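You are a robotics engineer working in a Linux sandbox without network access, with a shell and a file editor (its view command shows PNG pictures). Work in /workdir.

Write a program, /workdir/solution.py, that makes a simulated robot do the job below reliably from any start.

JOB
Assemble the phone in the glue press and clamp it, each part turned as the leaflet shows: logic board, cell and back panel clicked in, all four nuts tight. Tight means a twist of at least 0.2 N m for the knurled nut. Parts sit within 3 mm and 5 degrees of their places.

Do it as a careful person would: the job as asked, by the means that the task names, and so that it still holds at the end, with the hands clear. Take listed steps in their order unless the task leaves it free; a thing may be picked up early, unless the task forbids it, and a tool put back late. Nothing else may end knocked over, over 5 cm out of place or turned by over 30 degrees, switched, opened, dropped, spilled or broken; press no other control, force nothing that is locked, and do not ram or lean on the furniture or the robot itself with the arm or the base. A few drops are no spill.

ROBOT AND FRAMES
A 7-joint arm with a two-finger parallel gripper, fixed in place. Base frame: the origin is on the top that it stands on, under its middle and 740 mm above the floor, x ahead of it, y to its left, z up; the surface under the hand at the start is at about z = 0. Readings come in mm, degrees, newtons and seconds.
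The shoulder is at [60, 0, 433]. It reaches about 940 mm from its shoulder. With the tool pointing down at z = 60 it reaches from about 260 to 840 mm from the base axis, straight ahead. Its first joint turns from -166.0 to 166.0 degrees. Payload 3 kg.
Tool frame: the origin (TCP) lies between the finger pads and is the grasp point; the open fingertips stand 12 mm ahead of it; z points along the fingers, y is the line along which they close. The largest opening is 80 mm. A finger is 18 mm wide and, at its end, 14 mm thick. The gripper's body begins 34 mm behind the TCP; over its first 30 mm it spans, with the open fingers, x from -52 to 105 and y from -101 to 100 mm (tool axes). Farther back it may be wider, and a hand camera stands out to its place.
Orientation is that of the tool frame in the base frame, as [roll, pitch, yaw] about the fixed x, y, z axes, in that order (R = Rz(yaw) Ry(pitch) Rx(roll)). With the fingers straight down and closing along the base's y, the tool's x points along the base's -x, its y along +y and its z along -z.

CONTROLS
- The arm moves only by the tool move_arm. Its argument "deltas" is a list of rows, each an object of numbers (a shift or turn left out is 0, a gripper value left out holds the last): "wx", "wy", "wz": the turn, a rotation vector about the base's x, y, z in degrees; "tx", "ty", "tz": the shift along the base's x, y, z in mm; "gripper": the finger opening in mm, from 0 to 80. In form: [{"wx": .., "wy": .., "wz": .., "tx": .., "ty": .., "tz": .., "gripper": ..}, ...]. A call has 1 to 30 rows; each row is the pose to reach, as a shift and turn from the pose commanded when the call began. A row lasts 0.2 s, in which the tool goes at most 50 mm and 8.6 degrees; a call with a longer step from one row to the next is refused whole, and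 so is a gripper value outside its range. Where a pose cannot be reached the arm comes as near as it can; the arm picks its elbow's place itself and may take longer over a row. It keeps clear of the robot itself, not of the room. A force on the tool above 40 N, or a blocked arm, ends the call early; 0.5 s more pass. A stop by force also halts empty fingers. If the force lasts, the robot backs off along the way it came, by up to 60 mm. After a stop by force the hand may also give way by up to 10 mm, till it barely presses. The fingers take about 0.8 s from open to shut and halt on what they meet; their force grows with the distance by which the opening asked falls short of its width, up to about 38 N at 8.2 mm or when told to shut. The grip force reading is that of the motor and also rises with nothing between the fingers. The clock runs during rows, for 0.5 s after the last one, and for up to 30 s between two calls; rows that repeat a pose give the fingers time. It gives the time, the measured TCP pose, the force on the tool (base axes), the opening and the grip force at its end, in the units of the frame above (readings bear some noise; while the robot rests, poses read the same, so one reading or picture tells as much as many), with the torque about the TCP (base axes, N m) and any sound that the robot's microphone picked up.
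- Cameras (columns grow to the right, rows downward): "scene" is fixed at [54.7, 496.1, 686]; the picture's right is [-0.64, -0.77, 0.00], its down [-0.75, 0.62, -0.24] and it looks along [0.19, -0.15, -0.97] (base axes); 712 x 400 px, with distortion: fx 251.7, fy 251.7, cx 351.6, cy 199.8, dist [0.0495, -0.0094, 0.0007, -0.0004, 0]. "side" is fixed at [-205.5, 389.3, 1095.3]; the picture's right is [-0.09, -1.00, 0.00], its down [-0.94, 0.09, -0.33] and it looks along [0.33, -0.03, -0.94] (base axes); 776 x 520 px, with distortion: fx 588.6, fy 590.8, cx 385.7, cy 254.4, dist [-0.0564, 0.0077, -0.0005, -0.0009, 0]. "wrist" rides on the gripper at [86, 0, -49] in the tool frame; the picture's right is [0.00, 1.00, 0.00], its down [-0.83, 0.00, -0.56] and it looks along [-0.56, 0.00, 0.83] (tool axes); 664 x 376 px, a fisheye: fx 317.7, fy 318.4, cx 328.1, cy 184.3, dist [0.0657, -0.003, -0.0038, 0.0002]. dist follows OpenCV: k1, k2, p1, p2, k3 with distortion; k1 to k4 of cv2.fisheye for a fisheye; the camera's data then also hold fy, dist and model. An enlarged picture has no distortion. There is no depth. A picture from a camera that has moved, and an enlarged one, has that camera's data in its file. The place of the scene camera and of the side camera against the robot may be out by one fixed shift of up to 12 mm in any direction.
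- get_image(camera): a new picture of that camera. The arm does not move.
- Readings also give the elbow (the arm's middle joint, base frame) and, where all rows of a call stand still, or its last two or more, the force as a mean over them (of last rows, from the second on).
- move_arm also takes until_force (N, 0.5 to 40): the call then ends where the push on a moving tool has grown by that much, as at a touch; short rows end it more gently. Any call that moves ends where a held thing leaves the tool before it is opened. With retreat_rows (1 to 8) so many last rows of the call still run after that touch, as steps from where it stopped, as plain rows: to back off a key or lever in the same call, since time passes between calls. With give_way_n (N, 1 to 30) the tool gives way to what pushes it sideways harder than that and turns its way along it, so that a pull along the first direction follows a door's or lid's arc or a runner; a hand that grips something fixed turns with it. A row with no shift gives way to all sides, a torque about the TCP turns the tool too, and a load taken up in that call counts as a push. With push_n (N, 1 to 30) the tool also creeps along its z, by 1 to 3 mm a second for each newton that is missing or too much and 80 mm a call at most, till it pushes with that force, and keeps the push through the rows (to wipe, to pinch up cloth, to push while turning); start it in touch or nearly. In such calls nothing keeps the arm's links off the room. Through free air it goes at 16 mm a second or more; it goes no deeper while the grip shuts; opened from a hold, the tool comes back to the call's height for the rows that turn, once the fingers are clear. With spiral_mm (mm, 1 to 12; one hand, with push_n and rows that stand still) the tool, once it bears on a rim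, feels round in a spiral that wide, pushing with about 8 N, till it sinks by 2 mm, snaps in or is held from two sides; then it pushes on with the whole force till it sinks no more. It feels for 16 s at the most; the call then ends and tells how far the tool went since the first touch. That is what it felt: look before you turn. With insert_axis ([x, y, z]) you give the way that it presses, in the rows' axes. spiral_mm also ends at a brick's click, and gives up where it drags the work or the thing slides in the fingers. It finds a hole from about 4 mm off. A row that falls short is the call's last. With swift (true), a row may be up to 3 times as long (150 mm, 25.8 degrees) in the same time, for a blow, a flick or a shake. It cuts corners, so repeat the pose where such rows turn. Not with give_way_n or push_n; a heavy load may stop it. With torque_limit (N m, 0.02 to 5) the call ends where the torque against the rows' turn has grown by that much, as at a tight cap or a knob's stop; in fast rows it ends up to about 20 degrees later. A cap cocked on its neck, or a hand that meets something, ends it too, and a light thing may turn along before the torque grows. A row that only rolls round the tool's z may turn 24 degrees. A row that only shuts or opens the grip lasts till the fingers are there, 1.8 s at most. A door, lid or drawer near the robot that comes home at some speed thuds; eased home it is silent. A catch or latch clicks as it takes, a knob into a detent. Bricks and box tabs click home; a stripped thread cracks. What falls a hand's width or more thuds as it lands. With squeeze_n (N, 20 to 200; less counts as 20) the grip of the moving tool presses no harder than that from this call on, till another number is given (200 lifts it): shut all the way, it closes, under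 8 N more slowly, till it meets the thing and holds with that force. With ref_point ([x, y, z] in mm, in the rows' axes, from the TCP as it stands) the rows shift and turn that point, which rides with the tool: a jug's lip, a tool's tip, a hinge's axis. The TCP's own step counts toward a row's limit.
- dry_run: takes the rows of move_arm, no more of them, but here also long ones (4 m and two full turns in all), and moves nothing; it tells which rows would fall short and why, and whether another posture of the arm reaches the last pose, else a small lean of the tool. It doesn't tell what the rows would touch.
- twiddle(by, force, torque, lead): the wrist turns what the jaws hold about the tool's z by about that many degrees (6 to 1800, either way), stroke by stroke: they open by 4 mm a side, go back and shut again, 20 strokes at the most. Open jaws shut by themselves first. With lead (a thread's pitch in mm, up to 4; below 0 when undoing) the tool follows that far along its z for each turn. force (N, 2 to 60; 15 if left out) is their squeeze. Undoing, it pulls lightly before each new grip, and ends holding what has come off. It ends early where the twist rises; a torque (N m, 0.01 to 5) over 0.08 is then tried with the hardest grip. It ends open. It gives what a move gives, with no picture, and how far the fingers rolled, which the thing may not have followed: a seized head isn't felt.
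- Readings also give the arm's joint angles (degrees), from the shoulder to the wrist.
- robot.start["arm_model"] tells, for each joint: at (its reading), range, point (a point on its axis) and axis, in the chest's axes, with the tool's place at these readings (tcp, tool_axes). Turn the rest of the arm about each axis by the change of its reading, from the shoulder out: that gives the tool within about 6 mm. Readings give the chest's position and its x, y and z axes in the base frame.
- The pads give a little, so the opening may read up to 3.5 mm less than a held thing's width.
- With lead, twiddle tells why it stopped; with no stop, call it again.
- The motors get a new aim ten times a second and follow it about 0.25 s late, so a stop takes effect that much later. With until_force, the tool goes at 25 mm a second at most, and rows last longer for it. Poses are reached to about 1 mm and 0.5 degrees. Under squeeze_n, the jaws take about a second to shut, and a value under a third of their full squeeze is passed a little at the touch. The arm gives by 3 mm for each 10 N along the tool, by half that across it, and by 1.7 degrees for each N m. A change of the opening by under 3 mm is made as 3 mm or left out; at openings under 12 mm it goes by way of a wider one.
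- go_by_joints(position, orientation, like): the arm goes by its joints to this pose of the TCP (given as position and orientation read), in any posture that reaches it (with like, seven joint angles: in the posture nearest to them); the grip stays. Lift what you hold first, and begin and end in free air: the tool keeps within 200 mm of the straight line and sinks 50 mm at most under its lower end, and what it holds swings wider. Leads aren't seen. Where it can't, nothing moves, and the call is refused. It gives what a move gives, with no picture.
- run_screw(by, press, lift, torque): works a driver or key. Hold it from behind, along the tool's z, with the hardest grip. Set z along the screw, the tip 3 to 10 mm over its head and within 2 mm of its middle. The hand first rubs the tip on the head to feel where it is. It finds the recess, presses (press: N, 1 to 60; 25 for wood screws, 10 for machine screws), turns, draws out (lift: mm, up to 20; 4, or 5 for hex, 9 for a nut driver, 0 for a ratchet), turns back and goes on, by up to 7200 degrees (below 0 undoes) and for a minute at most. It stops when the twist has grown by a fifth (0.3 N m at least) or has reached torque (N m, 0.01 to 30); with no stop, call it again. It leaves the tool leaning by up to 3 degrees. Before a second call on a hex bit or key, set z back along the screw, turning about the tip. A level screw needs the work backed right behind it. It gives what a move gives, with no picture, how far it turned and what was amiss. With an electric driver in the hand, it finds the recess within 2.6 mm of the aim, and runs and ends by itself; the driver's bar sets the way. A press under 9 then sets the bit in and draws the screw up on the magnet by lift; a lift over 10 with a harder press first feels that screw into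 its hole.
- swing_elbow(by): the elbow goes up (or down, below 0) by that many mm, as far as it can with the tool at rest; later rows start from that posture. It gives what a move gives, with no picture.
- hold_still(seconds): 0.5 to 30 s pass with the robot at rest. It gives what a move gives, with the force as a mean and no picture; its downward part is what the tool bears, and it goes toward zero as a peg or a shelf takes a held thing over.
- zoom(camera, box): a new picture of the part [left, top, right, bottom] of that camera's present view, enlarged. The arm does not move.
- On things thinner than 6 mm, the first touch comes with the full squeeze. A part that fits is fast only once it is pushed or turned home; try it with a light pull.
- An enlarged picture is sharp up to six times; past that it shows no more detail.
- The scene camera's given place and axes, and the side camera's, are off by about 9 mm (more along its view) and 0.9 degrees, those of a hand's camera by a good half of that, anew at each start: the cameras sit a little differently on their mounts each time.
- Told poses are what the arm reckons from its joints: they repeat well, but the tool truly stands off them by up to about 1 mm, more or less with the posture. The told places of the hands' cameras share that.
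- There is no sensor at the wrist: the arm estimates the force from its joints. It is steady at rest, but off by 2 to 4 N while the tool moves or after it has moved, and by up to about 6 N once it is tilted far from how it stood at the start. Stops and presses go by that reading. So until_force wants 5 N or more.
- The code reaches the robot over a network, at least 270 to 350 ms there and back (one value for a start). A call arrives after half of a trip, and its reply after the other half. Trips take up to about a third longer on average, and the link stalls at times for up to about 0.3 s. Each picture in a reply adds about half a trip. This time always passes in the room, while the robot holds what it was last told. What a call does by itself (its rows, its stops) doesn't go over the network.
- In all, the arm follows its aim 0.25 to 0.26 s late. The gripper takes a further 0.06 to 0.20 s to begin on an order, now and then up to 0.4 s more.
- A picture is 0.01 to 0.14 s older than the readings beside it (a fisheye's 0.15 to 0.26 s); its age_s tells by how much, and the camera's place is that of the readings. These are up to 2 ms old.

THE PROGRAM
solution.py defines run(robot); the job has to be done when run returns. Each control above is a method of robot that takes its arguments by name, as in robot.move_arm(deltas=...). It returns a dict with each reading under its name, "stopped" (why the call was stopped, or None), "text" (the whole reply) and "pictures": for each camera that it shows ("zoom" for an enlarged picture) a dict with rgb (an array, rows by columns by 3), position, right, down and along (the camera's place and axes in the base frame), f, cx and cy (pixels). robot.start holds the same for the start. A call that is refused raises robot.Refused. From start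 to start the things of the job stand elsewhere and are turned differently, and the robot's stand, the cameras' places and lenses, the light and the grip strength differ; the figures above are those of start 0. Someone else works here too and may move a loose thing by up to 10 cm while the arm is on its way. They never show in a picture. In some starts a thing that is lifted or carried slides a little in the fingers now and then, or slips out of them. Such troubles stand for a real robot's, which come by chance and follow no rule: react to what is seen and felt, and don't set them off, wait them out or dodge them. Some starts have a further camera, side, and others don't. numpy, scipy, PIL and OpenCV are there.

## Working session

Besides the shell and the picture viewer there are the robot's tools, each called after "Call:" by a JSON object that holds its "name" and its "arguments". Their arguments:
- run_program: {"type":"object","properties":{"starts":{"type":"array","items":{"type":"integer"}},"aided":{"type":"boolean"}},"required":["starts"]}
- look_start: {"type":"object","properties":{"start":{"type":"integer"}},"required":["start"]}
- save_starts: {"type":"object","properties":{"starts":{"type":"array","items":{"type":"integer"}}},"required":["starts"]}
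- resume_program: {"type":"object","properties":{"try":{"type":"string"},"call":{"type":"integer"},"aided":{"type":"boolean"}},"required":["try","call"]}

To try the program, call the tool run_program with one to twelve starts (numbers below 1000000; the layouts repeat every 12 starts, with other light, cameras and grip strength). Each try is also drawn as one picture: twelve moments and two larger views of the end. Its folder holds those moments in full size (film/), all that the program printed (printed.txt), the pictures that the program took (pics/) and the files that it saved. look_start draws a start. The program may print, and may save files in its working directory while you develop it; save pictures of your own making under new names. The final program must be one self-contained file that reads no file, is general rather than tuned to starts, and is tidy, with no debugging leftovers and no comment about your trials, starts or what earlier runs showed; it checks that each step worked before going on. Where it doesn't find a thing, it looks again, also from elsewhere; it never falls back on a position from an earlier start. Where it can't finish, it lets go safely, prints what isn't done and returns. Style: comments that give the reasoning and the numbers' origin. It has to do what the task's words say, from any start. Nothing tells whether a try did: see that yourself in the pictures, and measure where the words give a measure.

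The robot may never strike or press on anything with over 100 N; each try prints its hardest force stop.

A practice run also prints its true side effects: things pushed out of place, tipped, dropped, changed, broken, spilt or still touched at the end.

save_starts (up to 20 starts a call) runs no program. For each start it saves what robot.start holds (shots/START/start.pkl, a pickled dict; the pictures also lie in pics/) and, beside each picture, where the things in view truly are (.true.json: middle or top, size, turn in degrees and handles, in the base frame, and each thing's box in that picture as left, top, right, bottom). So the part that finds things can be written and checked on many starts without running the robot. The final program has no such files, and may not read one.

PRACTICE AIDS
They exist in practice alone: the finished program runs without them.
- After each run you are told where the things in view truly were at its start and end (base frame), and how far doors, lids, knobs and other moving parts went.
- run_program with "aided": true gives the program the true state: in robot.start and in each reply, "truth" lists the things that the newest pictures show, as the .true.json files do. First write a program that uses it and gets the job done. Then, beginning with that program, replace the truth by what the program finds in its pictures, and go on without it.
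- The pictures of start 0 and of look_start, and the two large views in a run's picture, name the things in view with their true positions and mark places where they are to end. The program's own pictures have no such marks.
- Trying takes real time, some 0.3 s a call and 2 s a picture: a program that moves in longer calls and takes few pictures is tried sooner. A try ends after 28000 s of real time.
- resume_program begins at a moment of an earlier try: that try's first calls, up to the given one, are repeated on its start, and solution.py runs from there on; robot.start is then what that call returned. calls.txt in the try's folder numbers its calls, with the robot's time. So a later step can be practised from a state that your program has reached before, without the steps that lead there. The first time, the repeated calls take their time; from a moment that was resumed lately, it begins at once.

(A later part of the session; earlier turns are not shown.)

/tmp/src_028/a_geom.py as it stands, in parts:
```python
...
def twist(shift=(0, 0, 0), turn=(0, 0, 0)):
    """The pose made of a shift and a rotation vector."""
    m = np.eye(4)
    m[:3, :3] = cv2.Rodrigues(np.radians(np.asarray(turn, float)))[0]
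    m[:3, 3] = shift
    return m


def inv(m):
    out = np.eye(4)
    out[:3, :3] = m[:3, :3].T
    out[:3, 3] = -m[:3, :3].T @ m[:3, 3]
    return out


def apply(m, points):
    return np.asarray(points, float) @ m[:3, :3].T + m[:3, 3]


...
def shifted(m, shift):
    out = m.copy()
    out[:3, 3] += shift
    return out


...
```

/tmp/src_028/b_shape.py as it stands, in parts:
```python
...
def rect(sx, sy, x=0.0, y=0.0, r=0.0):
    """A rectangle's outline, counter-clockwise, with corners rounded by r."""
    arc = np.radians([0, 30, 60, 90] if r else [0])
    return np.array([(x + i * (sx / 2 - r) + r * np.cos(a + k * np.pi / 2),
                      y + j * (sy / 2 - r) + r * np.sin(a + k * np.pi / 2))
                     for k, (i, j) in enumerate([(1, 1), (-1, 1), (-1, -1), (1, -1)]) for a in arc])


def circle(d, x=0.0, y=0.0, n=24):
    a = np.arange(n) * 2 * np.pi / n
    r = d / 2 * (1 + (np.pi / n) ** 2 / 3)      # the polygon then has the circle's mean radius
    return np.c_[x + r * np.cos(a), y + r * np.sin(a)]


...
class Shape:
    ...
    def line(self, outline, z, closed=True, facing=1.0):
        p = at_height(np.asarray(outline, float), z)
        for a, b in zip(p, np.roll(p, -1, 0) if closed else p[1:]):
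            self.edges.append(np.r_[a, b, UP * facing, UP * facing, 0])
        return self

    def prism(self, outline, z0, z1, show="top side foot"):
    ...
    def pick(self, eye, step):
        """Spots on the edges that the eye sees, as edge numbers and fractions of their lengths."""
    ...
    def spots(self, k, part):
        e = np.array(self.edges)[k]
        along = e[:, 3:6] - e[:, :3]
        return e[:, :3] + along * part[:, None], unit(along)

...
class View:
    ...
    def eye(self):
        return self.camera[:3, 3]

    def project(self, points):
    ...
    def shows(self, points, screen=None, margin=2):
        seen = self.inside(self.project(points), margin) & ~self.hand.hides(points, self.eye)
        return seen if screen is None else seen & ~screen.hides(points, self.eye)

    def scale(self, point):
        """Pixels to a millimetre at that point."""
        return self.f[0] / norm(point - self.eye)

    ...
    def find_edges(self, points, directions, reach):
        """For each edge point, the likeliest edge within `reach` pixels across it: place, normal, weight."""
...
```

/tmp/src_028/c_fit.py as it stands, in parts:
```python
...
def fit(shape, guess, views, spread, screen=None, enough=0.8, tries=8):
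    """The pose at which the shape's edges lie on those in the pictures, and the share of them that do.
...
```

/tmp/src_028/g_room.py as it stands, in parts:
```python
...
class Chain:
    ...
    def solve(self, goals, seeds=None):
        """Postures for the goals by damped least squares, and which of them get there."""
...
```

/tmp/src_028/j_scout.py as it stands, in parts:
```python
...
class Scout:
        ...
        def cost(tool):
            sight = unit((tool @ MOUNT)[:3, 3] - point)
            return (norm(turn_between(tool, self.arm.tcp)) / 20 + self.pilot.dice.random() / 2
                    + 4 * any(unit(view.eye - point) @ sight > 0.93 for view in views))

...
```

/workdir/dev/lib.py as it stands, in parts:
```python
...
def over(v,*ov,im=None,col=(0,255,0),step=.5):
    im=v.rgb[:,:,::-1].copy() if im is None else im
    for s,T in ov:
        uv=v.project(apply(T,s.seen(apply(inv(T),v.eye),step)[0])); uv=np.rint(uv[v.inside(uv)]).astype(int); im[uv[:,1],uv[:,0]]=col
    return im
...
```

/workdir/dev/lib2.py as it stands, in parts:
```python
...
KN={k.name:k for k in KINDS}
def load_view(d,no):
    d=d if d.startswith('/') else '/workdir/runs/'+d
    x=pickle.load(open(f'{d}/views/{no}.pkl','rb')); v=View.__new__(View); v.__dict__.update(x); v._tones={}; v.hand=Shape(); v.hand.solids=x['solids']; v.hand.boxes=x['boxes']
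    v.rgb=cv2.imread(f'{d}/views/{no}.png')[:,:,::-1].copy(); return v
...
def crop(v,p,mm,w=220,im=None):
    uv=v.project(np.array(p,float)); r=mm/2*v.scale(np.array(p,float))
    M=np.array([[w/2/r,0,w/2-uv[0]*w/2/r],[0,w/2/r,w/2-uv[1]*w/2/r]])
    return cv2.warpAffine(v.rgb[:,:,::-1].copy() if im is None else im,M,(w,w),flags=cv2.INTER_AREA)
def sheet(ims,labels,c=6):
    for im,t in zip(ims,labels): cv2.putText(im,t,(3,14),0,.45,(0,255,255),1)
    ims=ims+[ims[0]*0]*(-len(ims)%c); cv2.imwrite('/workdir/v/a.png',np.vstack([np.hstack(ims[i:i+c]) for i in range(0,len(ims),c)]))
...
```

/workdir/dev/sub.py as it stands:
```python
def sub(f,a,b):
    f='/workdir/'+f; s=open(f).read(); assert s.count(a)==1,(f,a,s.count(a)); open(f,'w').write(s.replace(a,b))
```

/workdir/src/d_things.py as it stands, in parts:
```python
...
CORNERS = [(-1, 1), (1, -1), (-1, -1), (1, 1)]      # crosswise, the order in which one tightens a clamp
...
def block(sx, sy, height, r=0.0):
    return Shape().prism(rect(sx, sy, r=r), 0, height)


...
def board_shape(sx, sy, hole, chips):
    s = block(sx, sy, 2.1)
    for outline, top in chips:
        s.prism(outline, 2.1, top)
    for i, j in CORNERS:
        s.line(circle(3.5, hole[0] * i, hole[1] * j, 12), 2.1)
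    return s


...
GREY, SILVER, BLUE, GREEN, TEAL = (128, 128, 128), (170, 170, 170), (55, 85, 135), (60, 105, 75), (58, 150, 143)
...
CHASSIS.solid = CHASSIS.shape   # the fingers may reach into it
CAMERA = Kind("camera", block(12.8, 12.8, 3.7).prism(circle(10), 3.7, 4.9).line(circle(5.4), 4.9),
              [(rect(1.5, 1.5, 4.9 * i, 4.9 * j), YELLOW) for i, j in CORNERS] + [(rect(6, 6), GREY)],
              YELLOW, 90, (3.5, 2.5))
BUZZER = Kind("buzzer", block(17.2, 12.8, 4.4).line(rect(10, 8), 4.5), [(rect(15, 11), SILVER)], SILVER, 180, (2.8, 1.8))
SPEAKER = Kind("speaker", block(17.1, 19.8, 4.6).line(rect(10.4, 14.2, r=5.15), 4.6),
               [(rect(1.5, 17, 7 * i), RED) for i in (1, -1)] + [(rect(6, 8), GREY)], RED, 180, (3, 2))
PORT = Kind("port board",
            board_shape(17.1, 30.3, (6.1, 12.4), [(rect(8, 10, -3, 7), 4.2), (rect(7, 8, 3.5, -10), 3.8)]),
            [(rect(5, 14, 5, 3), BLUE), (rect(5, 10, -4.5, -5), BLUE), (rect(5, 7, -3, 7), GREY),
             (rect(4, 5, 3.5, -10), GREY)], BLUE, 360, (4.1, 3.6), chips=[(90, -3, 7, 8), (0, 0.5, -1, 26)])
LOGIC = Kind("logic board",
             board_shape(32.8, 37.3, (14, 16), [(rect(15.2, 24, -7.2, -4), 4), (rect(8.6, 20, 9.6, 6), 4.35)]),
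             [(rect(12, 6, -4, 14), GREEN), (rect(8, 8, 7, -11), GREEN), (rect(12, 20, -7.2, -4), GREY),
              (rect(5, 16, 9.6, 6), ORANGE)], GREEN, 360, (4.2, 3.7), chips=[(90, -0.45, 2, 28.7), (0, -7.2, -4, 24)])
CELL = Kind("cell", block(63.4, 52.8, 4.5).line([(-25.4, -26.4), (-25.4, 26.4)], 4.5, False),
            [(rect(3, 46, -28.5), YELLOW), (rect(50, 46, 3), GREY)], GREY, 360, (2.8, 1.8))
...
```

View /workdir/v/a.png

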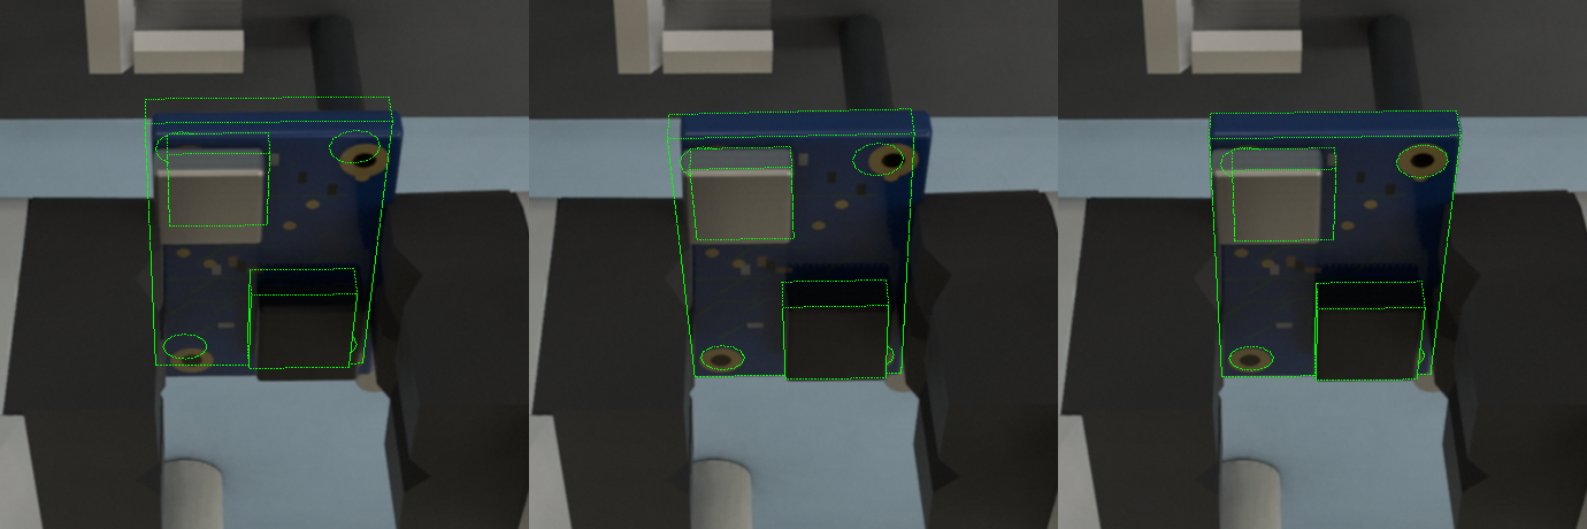

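```bash
cd /workdir && cat > dev/t24.py <<'E'
exec(open('/workdir/dev/lib2.py').read())
import collections
def hold_cases(run='028'):
    """first in-hand view after each grasp with the planned hold"""
    out=collections.defaultdict(list)
    for d in sorted(glob.glob(f'/workdir/runs/{run}*')):
        dd=d.split('/')[-1]; kind=None; first=False
        for l in open(d+'/log.txt'):
            b=l[12:].strip()
            if b.startswith('take ') and 'raised' not in b: kind=KN[b[5:]]
            m=re.match(r'way_to_take -> cost.* w \S+ \[(.*?)\]',b)
            if m and not first: x=np.array(m[1].split(),float)
            if b.startswith('grasp ->'): first=True
            m=re.match(r'measure_hold -> True \[(\d+)\]',b)
            if m and first:
                first=False; T=np.eye(4); T[:3,:3]=Rotation.from_euler('xyz',x[3:],degrees=True).as_matrix(); T[:3,3]=x[:3]
                out[kind].append((dd,int(m[1]),shifted(inv(T),(0,.3,0))))
    return out
if __name__=='__main__':
  C=hold_cases(); ims=[]; lab=[]
  for k in [KN[n] for n in sys.argv[1].split(',')]:
    for dd,n,h in C[k][:int(sys.argv[2])]:
        v=load_view(dd,n); T,s=fit(k.shape,v.tcp@h,[v],(1.5,1.5,1,2,2,2),None,.9,20)
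        ims.append(crop(v,apply(T,k.middle),2.3*k.radius,520,over(v,(k.shape,T),step=.25))); lab.append(f'{dd[-2:]}/{n} {s:.2f}')
  sheet(ims,lab,3)
E
python3 dev/t24.py "port board,logic board" 3
```

```text
(no output)
```

View /workdir/v/a.png

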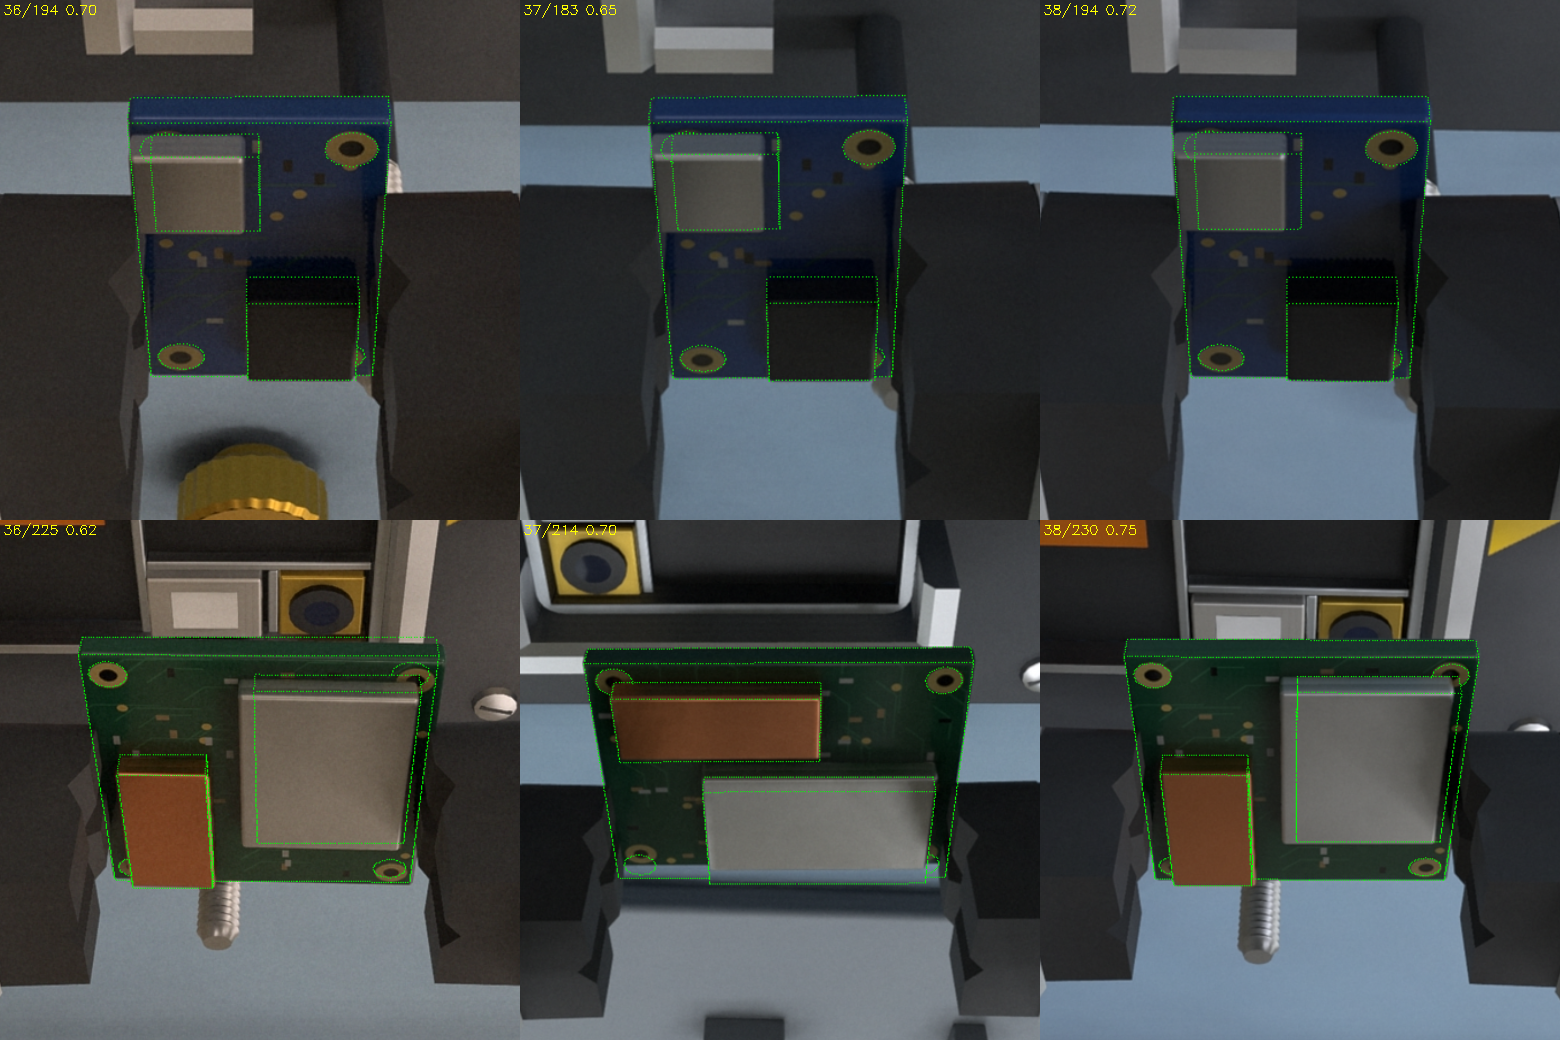

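```bash
cd /workdir && cat > dev/t25.py <<'E'
import sys; sys.argv=['x']
src=open('/workdir/dev/t24.py').read().split("if __name__")[0]; exec(src)
C=hold_cases()
def table_cases(kind):
    out=[]
    for d in sorted(glob.glob('/workdir/runs/028*')):
        dd=d.split('/')[-1]; k=None; last=None
        for l in open(d+'/log.txt'):
            b=l[12:].strip()
            if b.startswith('take ') and 'raised' not in b: k=KN[b[5:]]
            m=re.match(r'measure -> True \[(.*?)\] \[(.*?)\]',b)
            if m and k is kind: last=m
        x=np.array(last[2].split(),float); T=np.eye(4); T[:3,:3]=Rotation.from_euler('xyz',x[3:],degrees=True).as_matrix(); T[:3,3]=x[:3]
        out.append(([load_view(dd,int(n)) for n in last[1].split(',')],T))
    return out
def refine(kind,make,p0,names):
    cases=[([load_view(dd,n)],None,h) for dd,n,h in C[kind]]
    cases=[(V,V[0].tcp@h) for V,_,h in cases]+table_cases(kind)
    p=np.array(p0,float)
    for V,T in cases:
        for v in V:
            v._c={}
            v.tones=(lambda v: lambda b: v._c.setdefault(b,None) if v._c.get(b) is not None else v._c.__setitem__(b,np.log(cv2.GaussianBlur(v.rgb.astype(np.float32),(0,0),b)+40)) or v._c[b])(v)
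    for it in range(3):
        s=make(p); F=[fit(s,T,V,(1.5,1.5,1,2,2,2),None,.85,10) for V,T in cases]
        print(it,np.round([f[1] for f in F],2),np.mean([f[1] for f in F]))
        # gauss-newton on the shape's parameters, poses eliminated
        H=np.eye(len(p))/.5**2; g=np.zeros(len(p)); S=[make(p+1e-3*e) for e in np.eye(len(p))]
        for (V,_),(T,sup) in zip(cases,F):
            A=[];B=[];r=[];W=[]
            for v in V:
                k,part=s.pick(apply(inv(T),v.eye),.3); P,al=s.spots(k,part); keep=v.shows(apply(T,P),None,6); k,part,P,al=k[keep],part[keep],P[keep],al[keep]
                X=apply(T,P); uv,n,w=v.find_edges(X,al@T[:3,:3].T,max(2.5,.45*v.scale(T[:3,3]))); seen=v.project(X); miss=((uv-seen)*n).sum(1)
                d=lambda Y:((v.project(Y)-seen)*n).sum(1)/1e-3
                A.append(np.stack([d(apply(T,q.spots(k,part)[0])) for q in S],1))
                B.append(np.stack([d(apply(T@twist(1e-3*e[:3],1e-3*e[3:]),P)) for e in np.eye(6)],1)); r.append(miss); W.append(w/(1+miss**2)/10)
            A,B,r,W=map(np.concatenate,(A,B,r,W)); BB=B.T@(B*W[:,None])+np.diag([.1,.1,10,.1,.1,.1]); AB=A.T@(B*W[:,None])
            H+=A.T@(A*W[:,None])-AB@np.linalg.solve(BB,AB.T); g+=A.T@(W*r)-AB@np.linalg.solve(BB,B.T@(W*r))
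        H[0,0]+=1e4
        p+=np.linalg.solve(H,g); print('   ',dict(zip(names.split(),p.round(2).tolist())))
def board(p):
    s=block(p[0],p[1],p[2])
    for c in (p[6:11],p[11:16]): s.prism(rect(*c[:4]),p[2],c[4])
    for i,j in CORNERS: s.line(circle(p[5],p[3]*i,p[4]*j,12),p[2])
    return s
N='sx sy t hx hy hd ax ay ax0 ay0 atop bx by bx0 by0 btop'
refine(PORT,board,[17.1,30.3,2.1,6.1,12.4,3.5,8,10,-4.3,7,4.2,7,8,3.5,-10,3.8],N)
refine(LOGIC,board,[32.8,37.3,2.1,14,16,3.5,16,24,-6,-4,4,8.6,20,9.6,6,4.35],N)
refine(CAMERA,lambda p:block(p[0],p[0],p[1]).prism(circle(p[2]),p[1],p[3]).line(circle(p[4]),p[3]),[12.8,3.7,10,4.9,5.4],'s t d top d2')
refine(BUZZER,lambda p:block(p[0],p[1],p[2]).line(rect(p[3],p[4]),p[5]),[17.2,12.8,4.4,10,8,4.5],'sx sy t lx ly lz')
refine(SPEAKER,lambda p:block(p[0],p[1],p[2]).line(rect(p[3],p[4],r=p[3]/2-.05),p[5]),[17.1,19.8,4.6,10.4,14.2,4.6],'sx sy t lx ly lz')
refine(CELL,lambda p:block(p[0],p[1],p[2]).line([(p[3],-26.4),(p[3],26.4)],p[2],False),[63.4,52.8,4.5,-25.4],'sx sy t lx')
E
time python3 dev/t25.py
```

```text
0 [0.69 0.67 0.69 0.63 0.66 0.53 0.74 0.69 0.68 0.67 0.67 0.7  0.62 0.72 0.74 0.7  0.7  0.72 0.63 0.74 0.7  0.73 0.68 0.71 0.69] 0.6839407014846802
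    {'sx': 17.1, 'sy': 30.26, 't': 2.11, 'hx': 6.1, 'hy': 12.41, 'hd': 3.51, 'ax': 8.05, 'ay': 9.97, 'ax0': -4.28, 'ay0': 7.0, 'atop': 4.18, 'bx': 7.04, 'by': 8.02, 'bx0': 3.5, 'by0': -10.0, 'btop': 3.85}
1 [0.7  0.68 0.72 0.64 0.67 0.57 0.75 0.7  0.72 0.65 0.71 0.69 0.65 0.7  0.75 0.71 0.69 0.73 0.61 0.73 0.69 0.72 0.69 0.71 0.7 ] 0.6906412935256958
    {'sx': 17.1, 'sy': 30.24, 't': 2.12, 'hx': 6.1, 'hy': 12.41, 'hd': 3.51, 'ax': 8.09, 'ay': 9.97, 'ax0': -4.26, 'ay0': 7.0, 'atop': 4.18, 'bx': 7.07, 'by': 8.03, 'bx0': 3.49, 'by0': -10.0, 'btop': 3.9}
2 [0.73 0.71 0.7  0.64 0.68 0.57 0.73 0.68 0.76 0.65 0.72 0.73 0.66 0.69 0.75 0.71 0.69 0.73 0.61 0.72 0.68 0.72 0.69 0.72 0.69] 0.6948673415184021
    {'sx': 17.09, 'sy': 30.22, 't': 2.13, 'hx': 6.1, 'hy': 12.42, 'hd': 3.51, 'ax': 8.15, 'ay': 9.97, 'ax0': -4.25, 'ay0': 7.0, 'atop': 4.18, 'bx': 7.1, 'by': 8.04, 'bx0': 3.5, 'by0': -10.0, 'btop': 3.92}
0 [0.89 0.82 0.85 0.82 0.8  0.89 0.9  0.82 0.94 0.88 0.81 0.88 0.84 0.85 0.78 0.83 0.9  0.9  0.87 0.87 0.86 0.86 0.87 0.86] 0.8573748096823692
    {'sx': 32.78, 'sy': 37.21, 't': 2.14, 'hx': 13.96, 'hy': 15.99, 'hd': 3.51, 'ax': 15.95, 'ay': 24.01, 'ax0': -6.01, 'ay0': -3.96, 'atop': 4.07, 'bx': 8.6, 'by': 19.95, 'bx0': 9.6, 'by0': 5.99, 'btop': 4.38}
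1 [0.88 0.87 0.86 0.84 0.81 0.92 0.86 0.86 0.95 0.89 0.81 0.89 0.84 0.88 0.81 0.83 0.9  0.9  0.87 0.87 0.87 0.85 0.88 0.88] 0.8678119579950968
    {'sx': 32.76, 'sy': 37.16, 't': 2.18, 'hx': 13.94, 'hy': 15.98, 'hd': 3.51, 'ax': 15.92, 'ay': 24.02, 'ax0': -6.02, 'ay0': -3.95, 'atop': 4.13, 'bx': 8.6, 'by': 19.93, 'bx0': 9.6, 'by0': 5.99, 'btop': 4.4}
2 [0.89 0.86 0.87 0.85 0.82 0.95 0.9  0.85 0.95 0.91 0.86 0.89 0.84 0.89 0.8  0.85 0.9  0.92 0.87 0.86 0.86 0.86 0.89 0.89] 0.8764011785387993
    {'sx': 32.75, 'sy': 37.11, 't': 2.2, 'hx': 13.93, 'hy': 15.98, 'hd': 3.5, 'ax': 15.89, 'ay': 24.02, 'ax0': -6.02, 'ay0': -3.95, 'atop': 4.18, 'bx': 8.6, 'by': 19.91, 'bx0': 9.6, 'by0': 5.99, 'btop': 4.41}
0 [0.7  0.81 0.79 0.91 0.7  0.79 0.75 0.83 0.78 0.86 0.71 0.78 0.89 0.95 0.89 0.94 0.9  0.92 0.88 0.96 0.94 0.96 0.94 0.87] 0.8527890468637148
    {'s': 12.78, 't': 3.62, 'd': 10.02, 'top': 4.84, 'd2': 5.45}
1 [0.78 0.88 0.8  0.97 0.75 0.83 0.82 0.87 0.79 0.93 0.78 0.85 0.89 0.97 0.92 0.94 0.94 0.93 0.93 0.96 0.92 0.97 0.93 0.86] 0.8839886635541916
    {'s': 12.77, 't': 3.57, 'd': 10.02, 'top': 4.82, 'd2': 5.48}
2 [0.81 0.9  0.8  0.97 0.76 0.84 0.83 0.88 0.8  0.96 0.82 0.85 0.88 0.97 0.92 0.95 0.93 0.95 0.93 0.96 0.95 0.96 0.93 0.9 ] 0.8936368227005005
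    {'s': 12.75, 't': 3.55, 'd': 10.03, 'top': 4.81, 'd2': 5.49}
0 [0.85 0.8  0.88 0.88 0.85 0.81 0.96 0.83 0.88 0.89 0.8  0.86 0.82 0.65 0.7  0.73 0.74 0.76 0.79 0.77 0.79 0.82 0.75 0.68] 0.8038202549020449
    {'sx': 17.2, 'sy': 12.72, 't': 4.37, 'lx': 10.05, 'ly': 8.09, 'lz': 4.51}
1 [0.94 0.93 0.92 0.88 0.87 0.93 0.96 0.79 0.89 0.9  0.92 0.97 0.79 0.7  0.73 0.73 0.79 0.76 0.85 0.78 0.79 0.84 0.73 0.67] 0.8356250077486038
    {'sx': 17.19, 'sy': 12.67, 't': 4.37, 'lx': 10.08, 'ly': 8.15, 'lz': 4.51}
2 [0.95 0.93 0.99 0.88 0.96 0.99 0.95 0.8  0.88 0.97 0.94 0.95 0.78 0.69 0.72 0.75 0.76 0.74 0.86 0.81 0.77 0.83 0.7  0.63] 0.8427690242727598
    {'sx': 17.19, 'sy': 12.62, 't': 4.38, 'lx': 10.1, 'ly': 8.19, 'lz': 4.51}
0 [0.82 0.87 0.89 0.77 0.65 0.88 0.84 0.91 0.87 0.86 0.86 0.73 0.75 0.84 0.84 0.97 0.98 0.95 0.9  0.94 0.97 0.87 0.94 0.97] 0.8696116954088211
    {'sx': 17.11, 'sy': 19.79, 't': 4.54, 'lx': 10.42, 'ly': 14.29, 'lz': 4.56}
1 [0.91 0.94 0.95 0.82 0.68 0.95 0.88 0.95 0.92 0.91 0.94 0.77 0.76 0.86 0.85 0.96 0.97 0.94 0.9  0.96 0.98 0.87 0.91 0.97] 0.8978772064050039
    {'sx': 17.11, 'sy': 19.8, 't': 4.52, 'lx': 10.43, 'ly': 14.34, 'lz': 4.54}
2 [0.89 0.97 0.96 0.83 0.69 0.97 0.92 0.95 0.89 0.95 0.94 0.77 0.77 0.86 0.86 0.95 0.96 0.93 0.91 0.96 0.97 0.87 0.89 0.97] 0.901420866449674
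    {'sx': 17.12, 'sy': 19.8, 't': 4.5, 'lx': 10.43, 'ly': 14.36, 'lz': 4.54}
0 [0.97 0.78 0.83 0.98 0.89 0.86 0.87 0.88 0.96 0.99 0.87 0.86 0.86 0.84 0.91 0.88 0.86 0.97 0.9  0.94 0.89 0.91 0.91 0.88] 0.8949590052167574
    {'sx': 63.38, 'sy': 52.67, 't': 4.48, 'lx': -25.35}
1 [0.97 0.8  0.83 0.97 0.88 0.83 0.85 0.88 0.96 0.99 0.89 0.85 0.87 0.85 0.9  0.86 0.87 0.95 0.89 0.9  0.87 0.91 0.91 0.89] 0.8900636931260427
    {'sx': 63.36, 'sy': 52.59, 't': 4.48, 'lx': -25.31}
2 [0.97 0.83 0.82 0.97 0.85 0.83 0.85 0.94 0.96 0.99 0.92 0.85 0.88 0.87 0.93 0.86 0.88 0.94 0.86 0.94 0.87 0.91 0.91 0.88] 0.8966026852528254
    {'sx': 63.34, 'sy': 52.54, 't': 4.47, 'lx': -25.28}
real	1m19.077s
user	1m18.043s
sys	0m1.108s
```

```bash
cd /workdir && python3 - <<'E'
exec(open('dev/sub.py').read())
f='src/d_things.py'
sub(f,'s = block(sx, sy, 2.1)','s = block(sx, sy, 2.2)')
sub(f,'s.prism(outline, 2.1, top)','s.prism(outline, 2.2, top)')
sub(f,'hole[1] * j, 12), 2.1)','hole[1] * j, 12), 2.2)')
sub(f,'board_shape(32.8, 37.3, (14, 16), [(rect(15.2, 24, -7.2, -4), 4), (rect(8.6, 20, 9.6, 6), 4.35)])','board_shape(32.8, 37.1, (13.9, 16), [(rect(16, 24, -6, -4), 4.2), (rect(8.6, 20, 9.6, 6), 4.4)])')
sub(f,'(rect(12, 20, -7.2, -4), GREY)','(rect(12, 20, -6, -4), GREY)')
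sub(f,'chips=[(90, -0.45, 2, 28.7), (0, -7.2, -4, 24)]','chips=[(90, -0.05, 2, 27.9), (0, -6, -4, 24)]')
sub(f,'board_shape(17.1, 30.3, (6.1, 12.4), [(rect(8, 10, -3, 7), 4.2), (rect(7, 8, 3.5, -10), 3.8)])','board_shape(17.1, 30.2, (6.1, 12.4), [(rect(8.6, 10, -4.1, 7), 4.2), (rect(7, 8, 3.5, -10), 4)])')
sub(f,'block(12.8, 12.8, 3.7).prism(circle(10), 3.7, 4.9).line(circle(5.4), 4.9)','block(12.75, 12.75, 3.55).prism(circle(10), 3.55, 4.8).line(circle(5.5), 4.8)')
sub(f,'block(17.2, 12.8, 4.4).line(rect(10, 8), 4.5)','block(17.2, 12.7, 4.4).line(rect(10.1, 8.2), 4.5)')
sub(f,'block(17.1, 19.8, 4.6).line(rect(10.4, 14.2, r=5.15), 4.6)','block(17.1, 19.8, 4.5).line(rect(10.4, 14.4, r=5.15), 4.5)')
E
cat > dev/t22.py <<'E'
import sys; sys.argv=['x']
exec(open('/workdir/dev/t25.py').read().split('def refine')[0])
ims=[];lab=[]
cs=[([load_view(dd,n)],h) for dd,n,h in C[PORT][:3]]
cs=[(V,V[0].tcp@h) for V,h in cs]+table_cases(PORT)[:3]
for V,T in cs:
    T,s=fit(PORT.shape,T,V,(1.5,1.5,1,2,2,2),None,.9,20); v=V[0]
    v.rgb=np.uint8(255*(v.rgb/255)**.6)
    ims.append(crop(v,apply(T,PORT.middle),2.1*PORT.radius,520,over(v,(PORT.shape,T),step=.45))); lab.append(f'{s:.2f}')
sheet(ims,lab,3)
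E
python3 dev/t22.py
```

```text
(no output)
```

View /workdir/v/a.png

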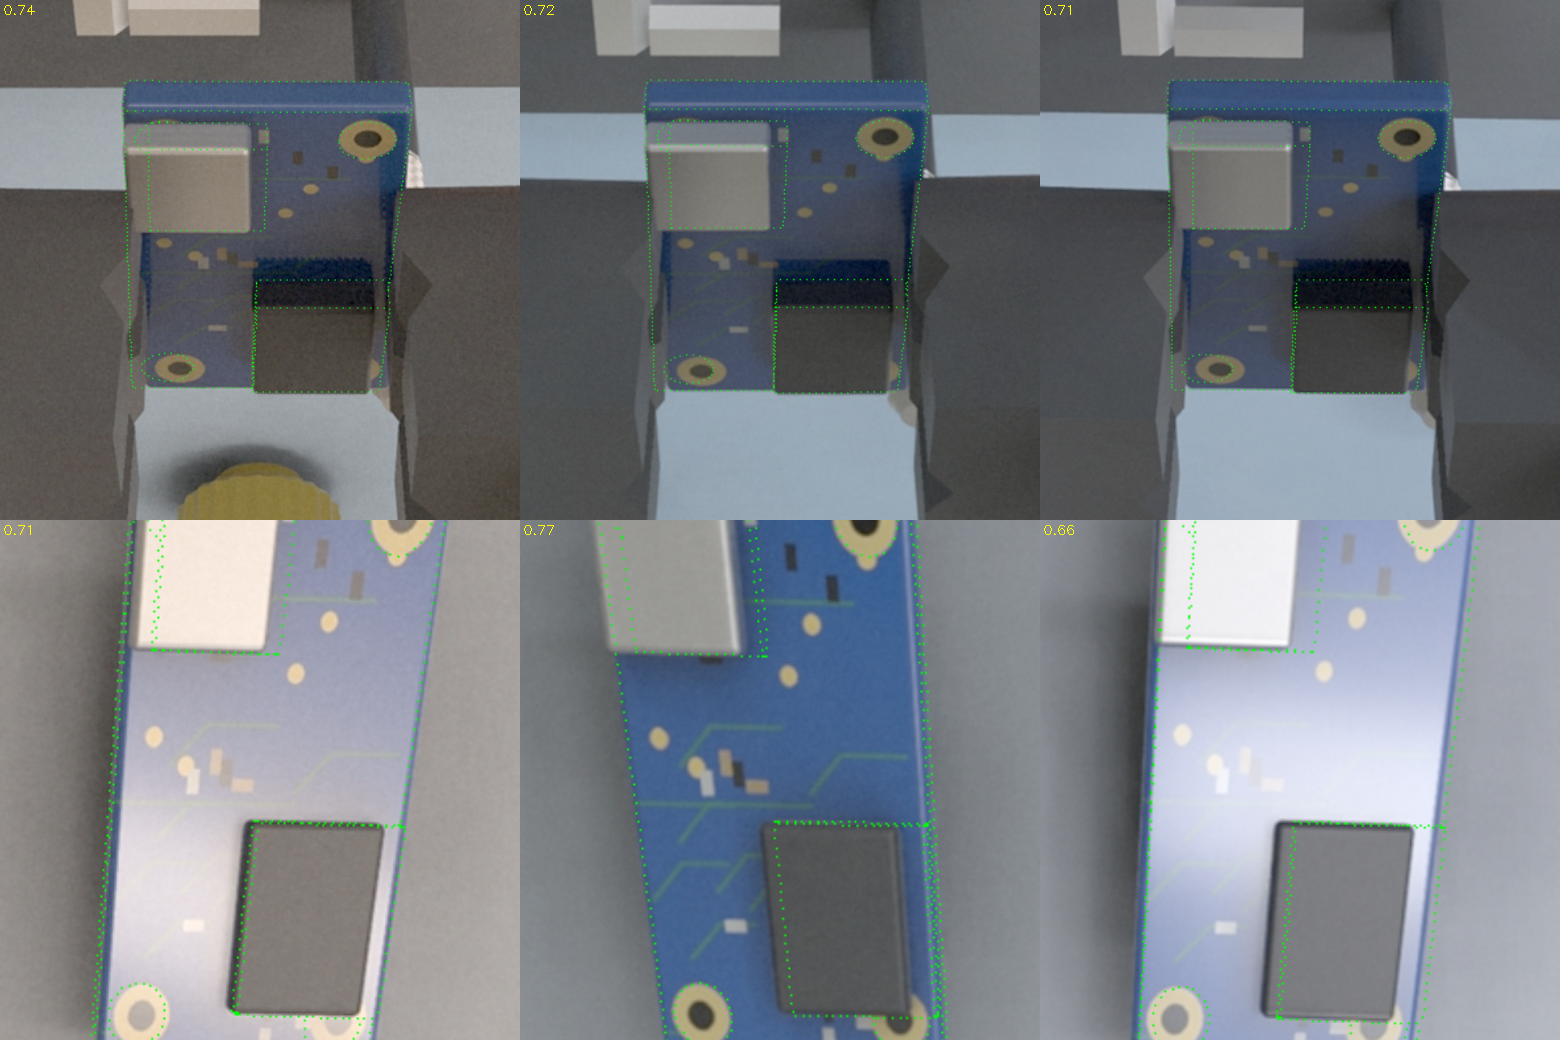

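```bash
cd /workdir && python3 - <<'E'
exec(open('dev/sub.py').read())
f='src/d_things.py'
sub(f,'[(rect(8.6, 10, -4.1, 7), 4.2), (rect(7, 8, 3.5, -10), 4)]','[(rect(8, 10, -3, 7), 4.2), (rect(7, 8, 5, -10), 4)]')
sub(f,'(rect(4, 5, 3.5, -10), GREY)','(rect(4, 5, 5, -10), GREY)')
E
python3 - <<'E'
s=open('/workdir/dev/t25.py').read()
s=s.split("refine(PORT")[0]+"refine(PORT,board,[17.1,30.2,2.2,6.1,12.4,3.5,8,10,-3,7,4.2,7,8,5,-10,4],N)\n"
exec(s)
E
cat src/i_plan.py
```

```text
0 [0.79 0.78 0.81 0.81 0.81 0.78 0.82 0.82 0.81 0.73 0.8  0.87 0.78 0.81 0.92 0.83 0.88 0.85 0.8  0.87 0.83 0.87 0.82 0.86 0.88] 0.824531843662262
    {'sx': 17.1, 'sy': 30.18, 't': 2.19, 'hx': 6.09, 'hy': 12.43, 'hd': 3.5, 'ax': 7.97, 'ay': 9.98, 'ax0': -3.01, 'ay0': 7.01, 'atop': 4.19, 'bx': 7.05, 'by': 8.01, 'bx0': 4.96, 'by0': -10.0, 'btop': 4.02}
1 [0.82 0.79 0.83 0.84 0.86 0.79 0.84 0.85 0.82 0.74 0.85 0.91 0.83 0.82 0.91 0.83 0.86 0.86 0.8  0.89 0.85 0.86 0.85 0.85 0.87] 0.8403574299812316
    {'sx': 17.11, 'sy': 30.17, 't': 2.18, 'hx': 6.09, 'hy': 12.45, 'hd': 3.51, 'ax': 7.94, 'ay': 9.97, 'ax0': -3.01, 'ay0': 7.01, 'atop': 4.18, 'bx': 7.1, 'by': 8.02, 'bx0': 4.93, 'by0': -10.0, 'btop': 4.03}
2 [0.81 0.77 0.84 0.84 0.86 0.81 0.85 0.84 0.84 0.75 0.86 0.9  0.83 0.82 0.92 0.83 0.86 0.88 0.81 0.86 0.86 0.86 0.86 0.86 0.86] 0.8430072689056396
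    {'sx': 17.11, 'sy': 30.17, 't': 2.17, 'hx': 6.08, 'hy': 12.46, 'hd': 3.51, 'ax': 7.92, 'ay': 9.97, 'ax0': -3.01, 'ay0': 7.01, 'atop': 4.18, 'bx': 7.14, 'by': 8.02, 'bx0': 4.9, 'by0': -10.0, 'btop': 4.03}
# ----------------------------------------------------------------------------
# Choosing how to hold a thing, so that the hand has room both where it lies and where it goes.
# ----------------------------------------------------------------------------

# Far things are reached only with the fingers leaning out, things beside the robot's mount with them
# leaning in. Leaning the other way, past 35 degrees, would put the camera on the table; past 57, the back.
PITCHES = (0, 8, -8, 16, -16, 24, -24, 30, -30, 35, -35, 41, 46, 50, 54, 57)
OPEN_TO_TAKE, OPEN_TO_LEAVE = 7.0, 3.5      # beyond the thing's width; the jaws make no step under 3 mm
CARRY = STUD_TOP + 8                        # the height of a load's underside on its way
MOST_DROP = 15.0                            # from the guides' tops to the chassis's floor, and a little

# A pose to work at: its posture, the shift that takes the hand clear, and how far a load has to fall from it.
Way = namedtuple("Way", "cost tool joints back drop")
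NO_WAY = Way(np.inf, None, None, None, 0)


def fingers_at(point, yaw, pitch):
    """The tool pose whose fingertips reach down to the point. Leaning fingers work with their lower corner."""
    side, corner = np.copysign(1, pitch), np.interp(abs(pitch), (0, 24, 48, 72), (-9, -3, 0.5, 3.5))
    return pose(*point, yaw) @ hand((side * corner, 0, 0), 0, pitch) @ twist((9 * side, 0, -TIP))


def lean_cost(tools):
    lean = np.degrees(np.arccos(np.clip(-tools[..., 2, 2], -1, 1)))
    return lean / 25 + (lean / 35) ** 2


def turns_of(kind):
    """A round thing may be taken, and put down, at any turn."""
    return np.array([pose(yaw=yaw) for yaw in ((0,) if kind.period else range(0, 360, 10))])


def spans_of(kind, place):
    """Where the fingers can span a thing that lies so.

    Each span is a frame in the top face with y across the thing, the length and the width there, the bites and a cost.
    """
    faces = [(0, 0, 0), (180, 0, 0), (0, 90, 0)] + [(0, -90, 0), (90, 0, 0), (-90, 0, 0)] * bool(kind.period)
    for turn in faces:
        face = twist(kind.middle, turn)
        if (place @ turns_of(kind) @ face)[:, 2, 2].max() > 0.5:
            size = np.abs(kind.size @ face[:3, :3])
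            bites = (min(size[2] - 0.3, size[2] / 2 + 4),) if any(turn) else kind.bites
            for yaw in (0, 90, 180, 270) if kind.period else (0, 180) if turn[1] else (0,):
                length, width = size[1::-1] if yaw % 180 else size[:2]
                yield face @ pose(0, 0, size[2] / 2, yaw), length * bool(kind.period or turn[1]), width, bites, 0
    for yaw, x, y, width in kind.chips if place[2, 2] > 0.5 else ():
        yield from ((pose(x, y, kind.top, yaw + turn), 0, width, (kind.top - 2.4,), 4) for turn in (0, 180))


def grips_of(kind, place, pitches=PITCHES):
    """Tool poses in the thing's frame, the widths that they span, and costs for being off its middle or shallow."""
    found = []
    for frame, length, width, bites, cost in spans_of(kind, place):
        step = 3 if length < 40 else 6
        steps = int(max(0, length / 2 - 3) / step)
        for off in np.arange(-steps, steps + 1) * step if width + OPEN_TO_TAKE < 80 else ():
            for pitch in pitches:
                for rank, bite in enumerate(bites):
                    tool = frame @ fingers_at((off, 0, -bite), 0, pitch) @ twist((0, -jaw_middle(width), 0))
                    found.append((tool, round(width, 2), cost + 4 * abs(off) / (length or 1) + 1.6 * rank ** 3))
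    return [np.array(column) for column in zip(*found)]


def tipped_by(kind, places):
    """The angles between these poses and the right way up."""
    return np.degrees(np.arccos(np.clip((places[..., 2, :3] @ kind.ups.T).max(-1), -1, 1)))


def least_tip(kind, grips):
    """How near to the right way up a hand at the table's level can bring a thing that it holds so."""
    hands = np.array([hand((0, 0, 0), 0, pitch, roll) for pitch in range(-38, 59, 4) for roll in (-20, 0, 20)])
    return tipped_by(kind, hands[:, None] @ np.linalg.inv(grips)).min(0)


class Planner:
    def __init__(self, room):
        self.room, self.chain = room, room.chain
        self.dice = np.random.default_rng(0)
        self.failed = []        # tool poses that did not work: the next try should be a different one

    def postures(self, tools, weight=1.0):
        """Postures for an array of tool poses, and their costs: endless where the arm does not reach."""
        joints, costs = np.zeros(tools.shape[:-2] + (7,)), np.full(tools.shape[:-2], np.inf)
        sane = (tools[..., 2, 2] < 0.1) & (np.abs(tools[..., 2, 1]) < 0.7)      # else the palm is under the table
        if sane.any():
            joints[sane], there = self.chain.solve(tools[sane])
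            costs[sane] = np.where(there, self.chain.strain(joints[sane]), np.inf)
        for tool in self.failed:
            costs += 4 * np.exp(-(((tools - tool)[..., :3, :] / (0.4, 0.4, 0.4, 25)) ** 2).sum((-2, -1)))
        return joints, costs + weight * lean_cost(tools)

    @staticmethod
    def cheapest(judge, tools, joints, costs):
        """The best of the ways that `judge` makes of the poses; it can only add to their costs."""
        best = NO_WAY
        for k in np.argsort(costs):
            if costs[k] >= best.cost:
                break
            best = min(best, judge(costs[k], tools[k], joints[k]), key=lambda way: way.cost)
        return best

    def way(self, cost, obstacles, tool, joints, gap, back, drop=0):
        """The way to a pose, if the hand can go straight back from it by that shift.

        Near its own mount the robot keeps a clearance that is only roughly known, so being there costs.
        """
        tools = [shifted(tool, back * share) for share in (0, 0.3, 0.6, 1)]
        postures, there = self.chain.solve(tools, joints)
        if not (there.all() and np.abs(postures - joints).max() < 40
                and all(self.room.is_free(obstacles, t, gap, q, 0.5) for t, q in zip(tools[1:], postures[1:]))):
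            return NO_WAY
        slack = min(min(self.room.slacks(self.room.stand, t, gap, q, most=8)) for t, q in zip(tools, postures))
        return Way(cost + (8 - slack) / 3, tool, joints, back, drop)

    def taker(self, thing, width):
        """A judge of poses to take the thing from."""
        # The trays' outlines are not known. The hand keeps above their level if it can, else above the thing's own.
        low, gap = max(0, thing.kind.lowest(thing.place)), width + OPEN_TO_TAKE
        floors = [TRAY_TOP] * bool(2 * thing.middle[2] - low > TRAY_TOP + 2) + [low] * bool(low < TRAY_TOP - 1)
        rooms = [self.room.obstacles(floor=floor) for floor in floors or [low]]

        def judge(cost, tool, joints):
            raised = shifted(tool, UP * thing.stray)        # the fingertips may touch what a stray thing lies on
            for k, obstacles in enumerate(rooms):
                if self.room.is_free(obstacles, raised, gap, joints, 1):
                    cost += 2 * k + (3 - min(self.room.slacks(obstacles, raised, gap, joints, most=3))) / 2
                    backs = [way * max(40, (CARRY - thing.place[2, 3]) / max(way[2], 0.6)) for way in (UP, -tool[:3, 2])]
                    best = self.way(cost, obstacles, tool, joints, gap, backs[0])
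                    return best if best.cost < cost + 0.1 else min(
                        best, self.way(cost + 0.1, obstacles, tool, joints, gap, backs[1]), key=lambda way: way.cost)
            return NO_WAY
        return judge

    def putter(self, thing, height, width, most_drop=MOST_DROP):
        """A judge of poses to put the thing down from. Where the fingers have no room, they let go higher up."""
        obstacles, gap = self.room.obstacles(thing, 0), width + OPEN_TO_LEAVE + 1.5

        def judge(cost, tool, joints):
            def free(drop):
                return self.room.is_free(obstacles, shifted(tool, UP * drop), gap, joints, 0.7)

            low, drop = 0.0, 0.0 if free(0) else most_drop
            if drop and not free(drop):
                return NO_WAY
            while drop - low > 0.3:
                low, drop = (low, (low + drop) / 2) if free((low + drop) / 2) else ((low + drop) / 2, drop)
            back = UP * max(25, CARRY - height - drop)
            return self.way(cost + 0.4 * drop, obstacles, shifted(tool, UP * drop), joints, gap, back, drop)
        return judge

    def poses_to_put(self, kind, place, grips):
        """For each grip, all the tool poses that have the thing at the place."""
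        tools = np.concatenate([place @ turns_of(kind) @ end @ grips[:, None] for end in kind.ends], 1)
        return (tools, *self.postures(tools, 2))

    def way_to_take(self, thing, place=None):
        """The best way to take the thing, with the cost of then putting it at the place, and the width held.

        Without a place, it is to be held so that it can be put down the right way up, or as nearly so as can be.
        """
        kind = thing.kind
        grips, widths, costs = grips_of(kind, thing.place)
        takes = thing.place @ turns_of(kind) @ grips[:, None]
        takes = (takes, *self.postures(takes))
        if place is None:
            costs = costs + least_tip(kind, grips) / 4
        least = costs + takes[2].min(1)
        if place is not None:
            puts = self.poses_to_put(kind, place, grips)
            least += puts[2].min(1)
            putters = {width: self.putter(thing, place[2, 3], width) for width in set(widths)}
        takers = {width: self.taker(thing, width) for width in set(widths)}
        best = NO_WAY, 0
        for k in np.argsort(least):
            if least[k] >= best[0].cost:
                break
            way = self.cheapest(takers[widths[k]], *(part[k] for part in takes))
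            cost = costs[k] + way.cost
            if place is not None and cost < best[0].cost:
                cost += self.cheapest(putters[widths[k]], *(part[k] for part in puts)).cost
            if cost < best[0].cost:
                best = way._replace(cost=cost), widths[k]
        return best

    def way_to_put(self, thing, hold, width, place):
        """The best way to put the thing, as it is held, at the place."""
        puts = self.poses_to_put(thing.kind, place, inv(hold)[None])
        return self.cheapest(self.putter(thing, place[2, 3], width), *(part[0] for part in puts))

    def way_to_tip(self, thing, hold, width, spot):
        """The best way to set a thing that is held the wrong way up on the spot, so that it falls over toward the right."""
        kind = thing.kind
        tools = [hand(spot, yaw, pitch, roll) for yaw in range(0, 360, 30) for pitch in range(-44, 90, 4)
                 for roll in (0, -12, 12, -24, 24, -36, 36)]
        tools = np.array([shifted(tool, np.r_[(spot - apply(tool @ hold, kind.middle))[:2], -kind.lowest(tool @ hold)])
                          for tool in tools])
        joints, costs = self.postures(tools, 0)
        # A flat thing falls the right way from 65 degrees. That is worth letting go a little above the table.
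        tipped = tipped_by(kind, tools @ hold)
        costs += tipped / 4 + np.maximum(0, tipped - 65) * 0.75 + 4 * np.abs(tools[:, 2, 1])
        return self.cheapest(self.putter(thing, 0, width, 2 * MOST_DROP), tools, joints, costs)

    def way_to_touch(self, spot, without, leeway, drag=np.zeros(3)):
        """The best way to set the shut fingertips on a spot, or within the leeway of it along its x and y."""
        obstacles, point = self.room.obstacles(without, 0), spot[:3, 3]
        tools = np.array([hand(point, yaw_of(spot) + turn, pitch) @ twist((9 * np.sign(pitch), 0, -TIP))
                          for turn in range(0, 360, 30) for pitch in PITCHES[:11]])
        joints, costs = self.postures(tools, 4)
        shifts = np.dstack(np.meshgrid(*(np.linspace(-x, x, 5) for x in leeway), [0])).reshape(-1, 3)
        shifts = apply(pose(yaw=yaw_of(spot)), np.unique(shifts, axis=0))
        shares = np.linspace(0, 1, int(norm(drag) / 8) + 2)

        def judge(cost, tool, joints):
            free = all(self.room.is_free(obstacles, shifted(tool, drag * share), 0, joints, 1.5) for share in shares)
            return self.way(cost, obstacles, tool, joints, 0, UP * max(20, CARRY - point[2])) if free else NO_WAY

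        return self.cheapest(judge, [shifted(tool, shift) for tool in tools for shift in shifts],
                             np.repeat(joints, len(shifts), 0),
                             (costs[:, None] + np.linalg.norm(shifts, axis=1) / 4).ravel())

    def drags(self, thing):
        """Shifts, the best first, that bring a hemmed-in or leaning thing to lie flat with room for the fingers."""
        kind, others = thing.kind, self.room.screen(thing)
        flat = kind.levelled(thing.place)
        low, downhill = kind.lowest(thing.place), np.cross(turn_between(flat, thing.place), UP)
        # Its outline is taken 1 mm small, for it may touch what hems it in.
        outline = apply(flat, (kind.skin - kind.middle) * (1 - 2 / kind.size) + kind.middle)
        grips, widths, costs = grips_of(kind, flat, (0,))
        found = []
        for bearing in range(0, 360, 20):
            way, level, luck = pose(yaw=bearing)[:3, 0], 2 * kind.lowest(flat) - low, 1.5 * self.dice.random()
            for length in np.arange(2, 2 * kind.radius + 40, 2):
                heights = np.maximum(others.heights(outline + way * length), min(low, TRAY_TOP))
                if heights.max() > level + 1:
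                    if length > 6:      # at first it may seem to lie in what it touches
                        break
                    continue
                level = heights.max()
                if length < 12 or length % 6 == 0:
                    place = shifted(flat, way * length + UP * (level + 1 - kind.lowest(flat)))
                    room = max(self.room.finger_slack(others, tool, width + OPEN_TO_TAKE, 4) - cost / 4
                               for grip, width, cost in zip(grips, widths, costs) if cost % 4 == 0
                               for tool in (place @ turns_of(kind)[::3] @ grip) if abs(tool[2, 1]) < 0.3)
                    # What it leans on or lies against may be a rail or a tray's edge, which are not known.
                    away = min(1, length / (1.5 * kind.radius)) * (1.5 + 2 * unit(downhill) @ way * (norm(downhill) > 4))
                    steady = (heights > level - 1).mean()
                    found.append((room + away + 3 * steady + luck - length / 60, way * length))
        return [shift for _, shift in sorted(found, key=lambda f: -f[0])]

    def way_to_turn(self, nut):
        """The best stroke for turning a nut clockwise: the way to its start, and the poses along it."""
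        obstacles, gap = self.room.obstacles(), NUT.size[0] + OPEN_TO_TAKE
        # At this height the pads have the nut's rim all the way down the thread.
        point, best = apply(self.room.press @ nut.seat, UP), (NO_WAY, [])
        for pitch in sorted(range(-36, 50, 4), key=abs):
            tools = np.array([fingers_at(point, -7.5 * k, pitch) for k in range(48)])
            tools = tools @ twist((0, -jaw_middle(NUT.size[0]), 0))
            joints, costs = self.postures(tools, 2)
            if costs.min() + 2 > best[0].cost:
                continue
            costs += [0 if np.isfinite(cost) and self.room.is_free(obstacles, tool, gap, q, 1.5) else np.inf
                      for tool, q, cost in zip(tools, joints, costs)]
            for first in range(48):
                for steps in (22, 16, 12, 8, 6, 5, 4, 3):       # under half a turn: a row's turn counts from the call's start
                    run = (first + np.arange(steps + 1)) % 48
                    cost = costs[run].mean() + 44 / steps
                    if cost < best[0].cost and np.abs(np.diff(joints[run], axis=0)).max() < 15:
                        way = self.way(cost, obstacles, tools[first], joints[first], gap, 30 * UP)
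                        best = (way, tools[run]) if way.cost < best[0].cost else best
        return best
```

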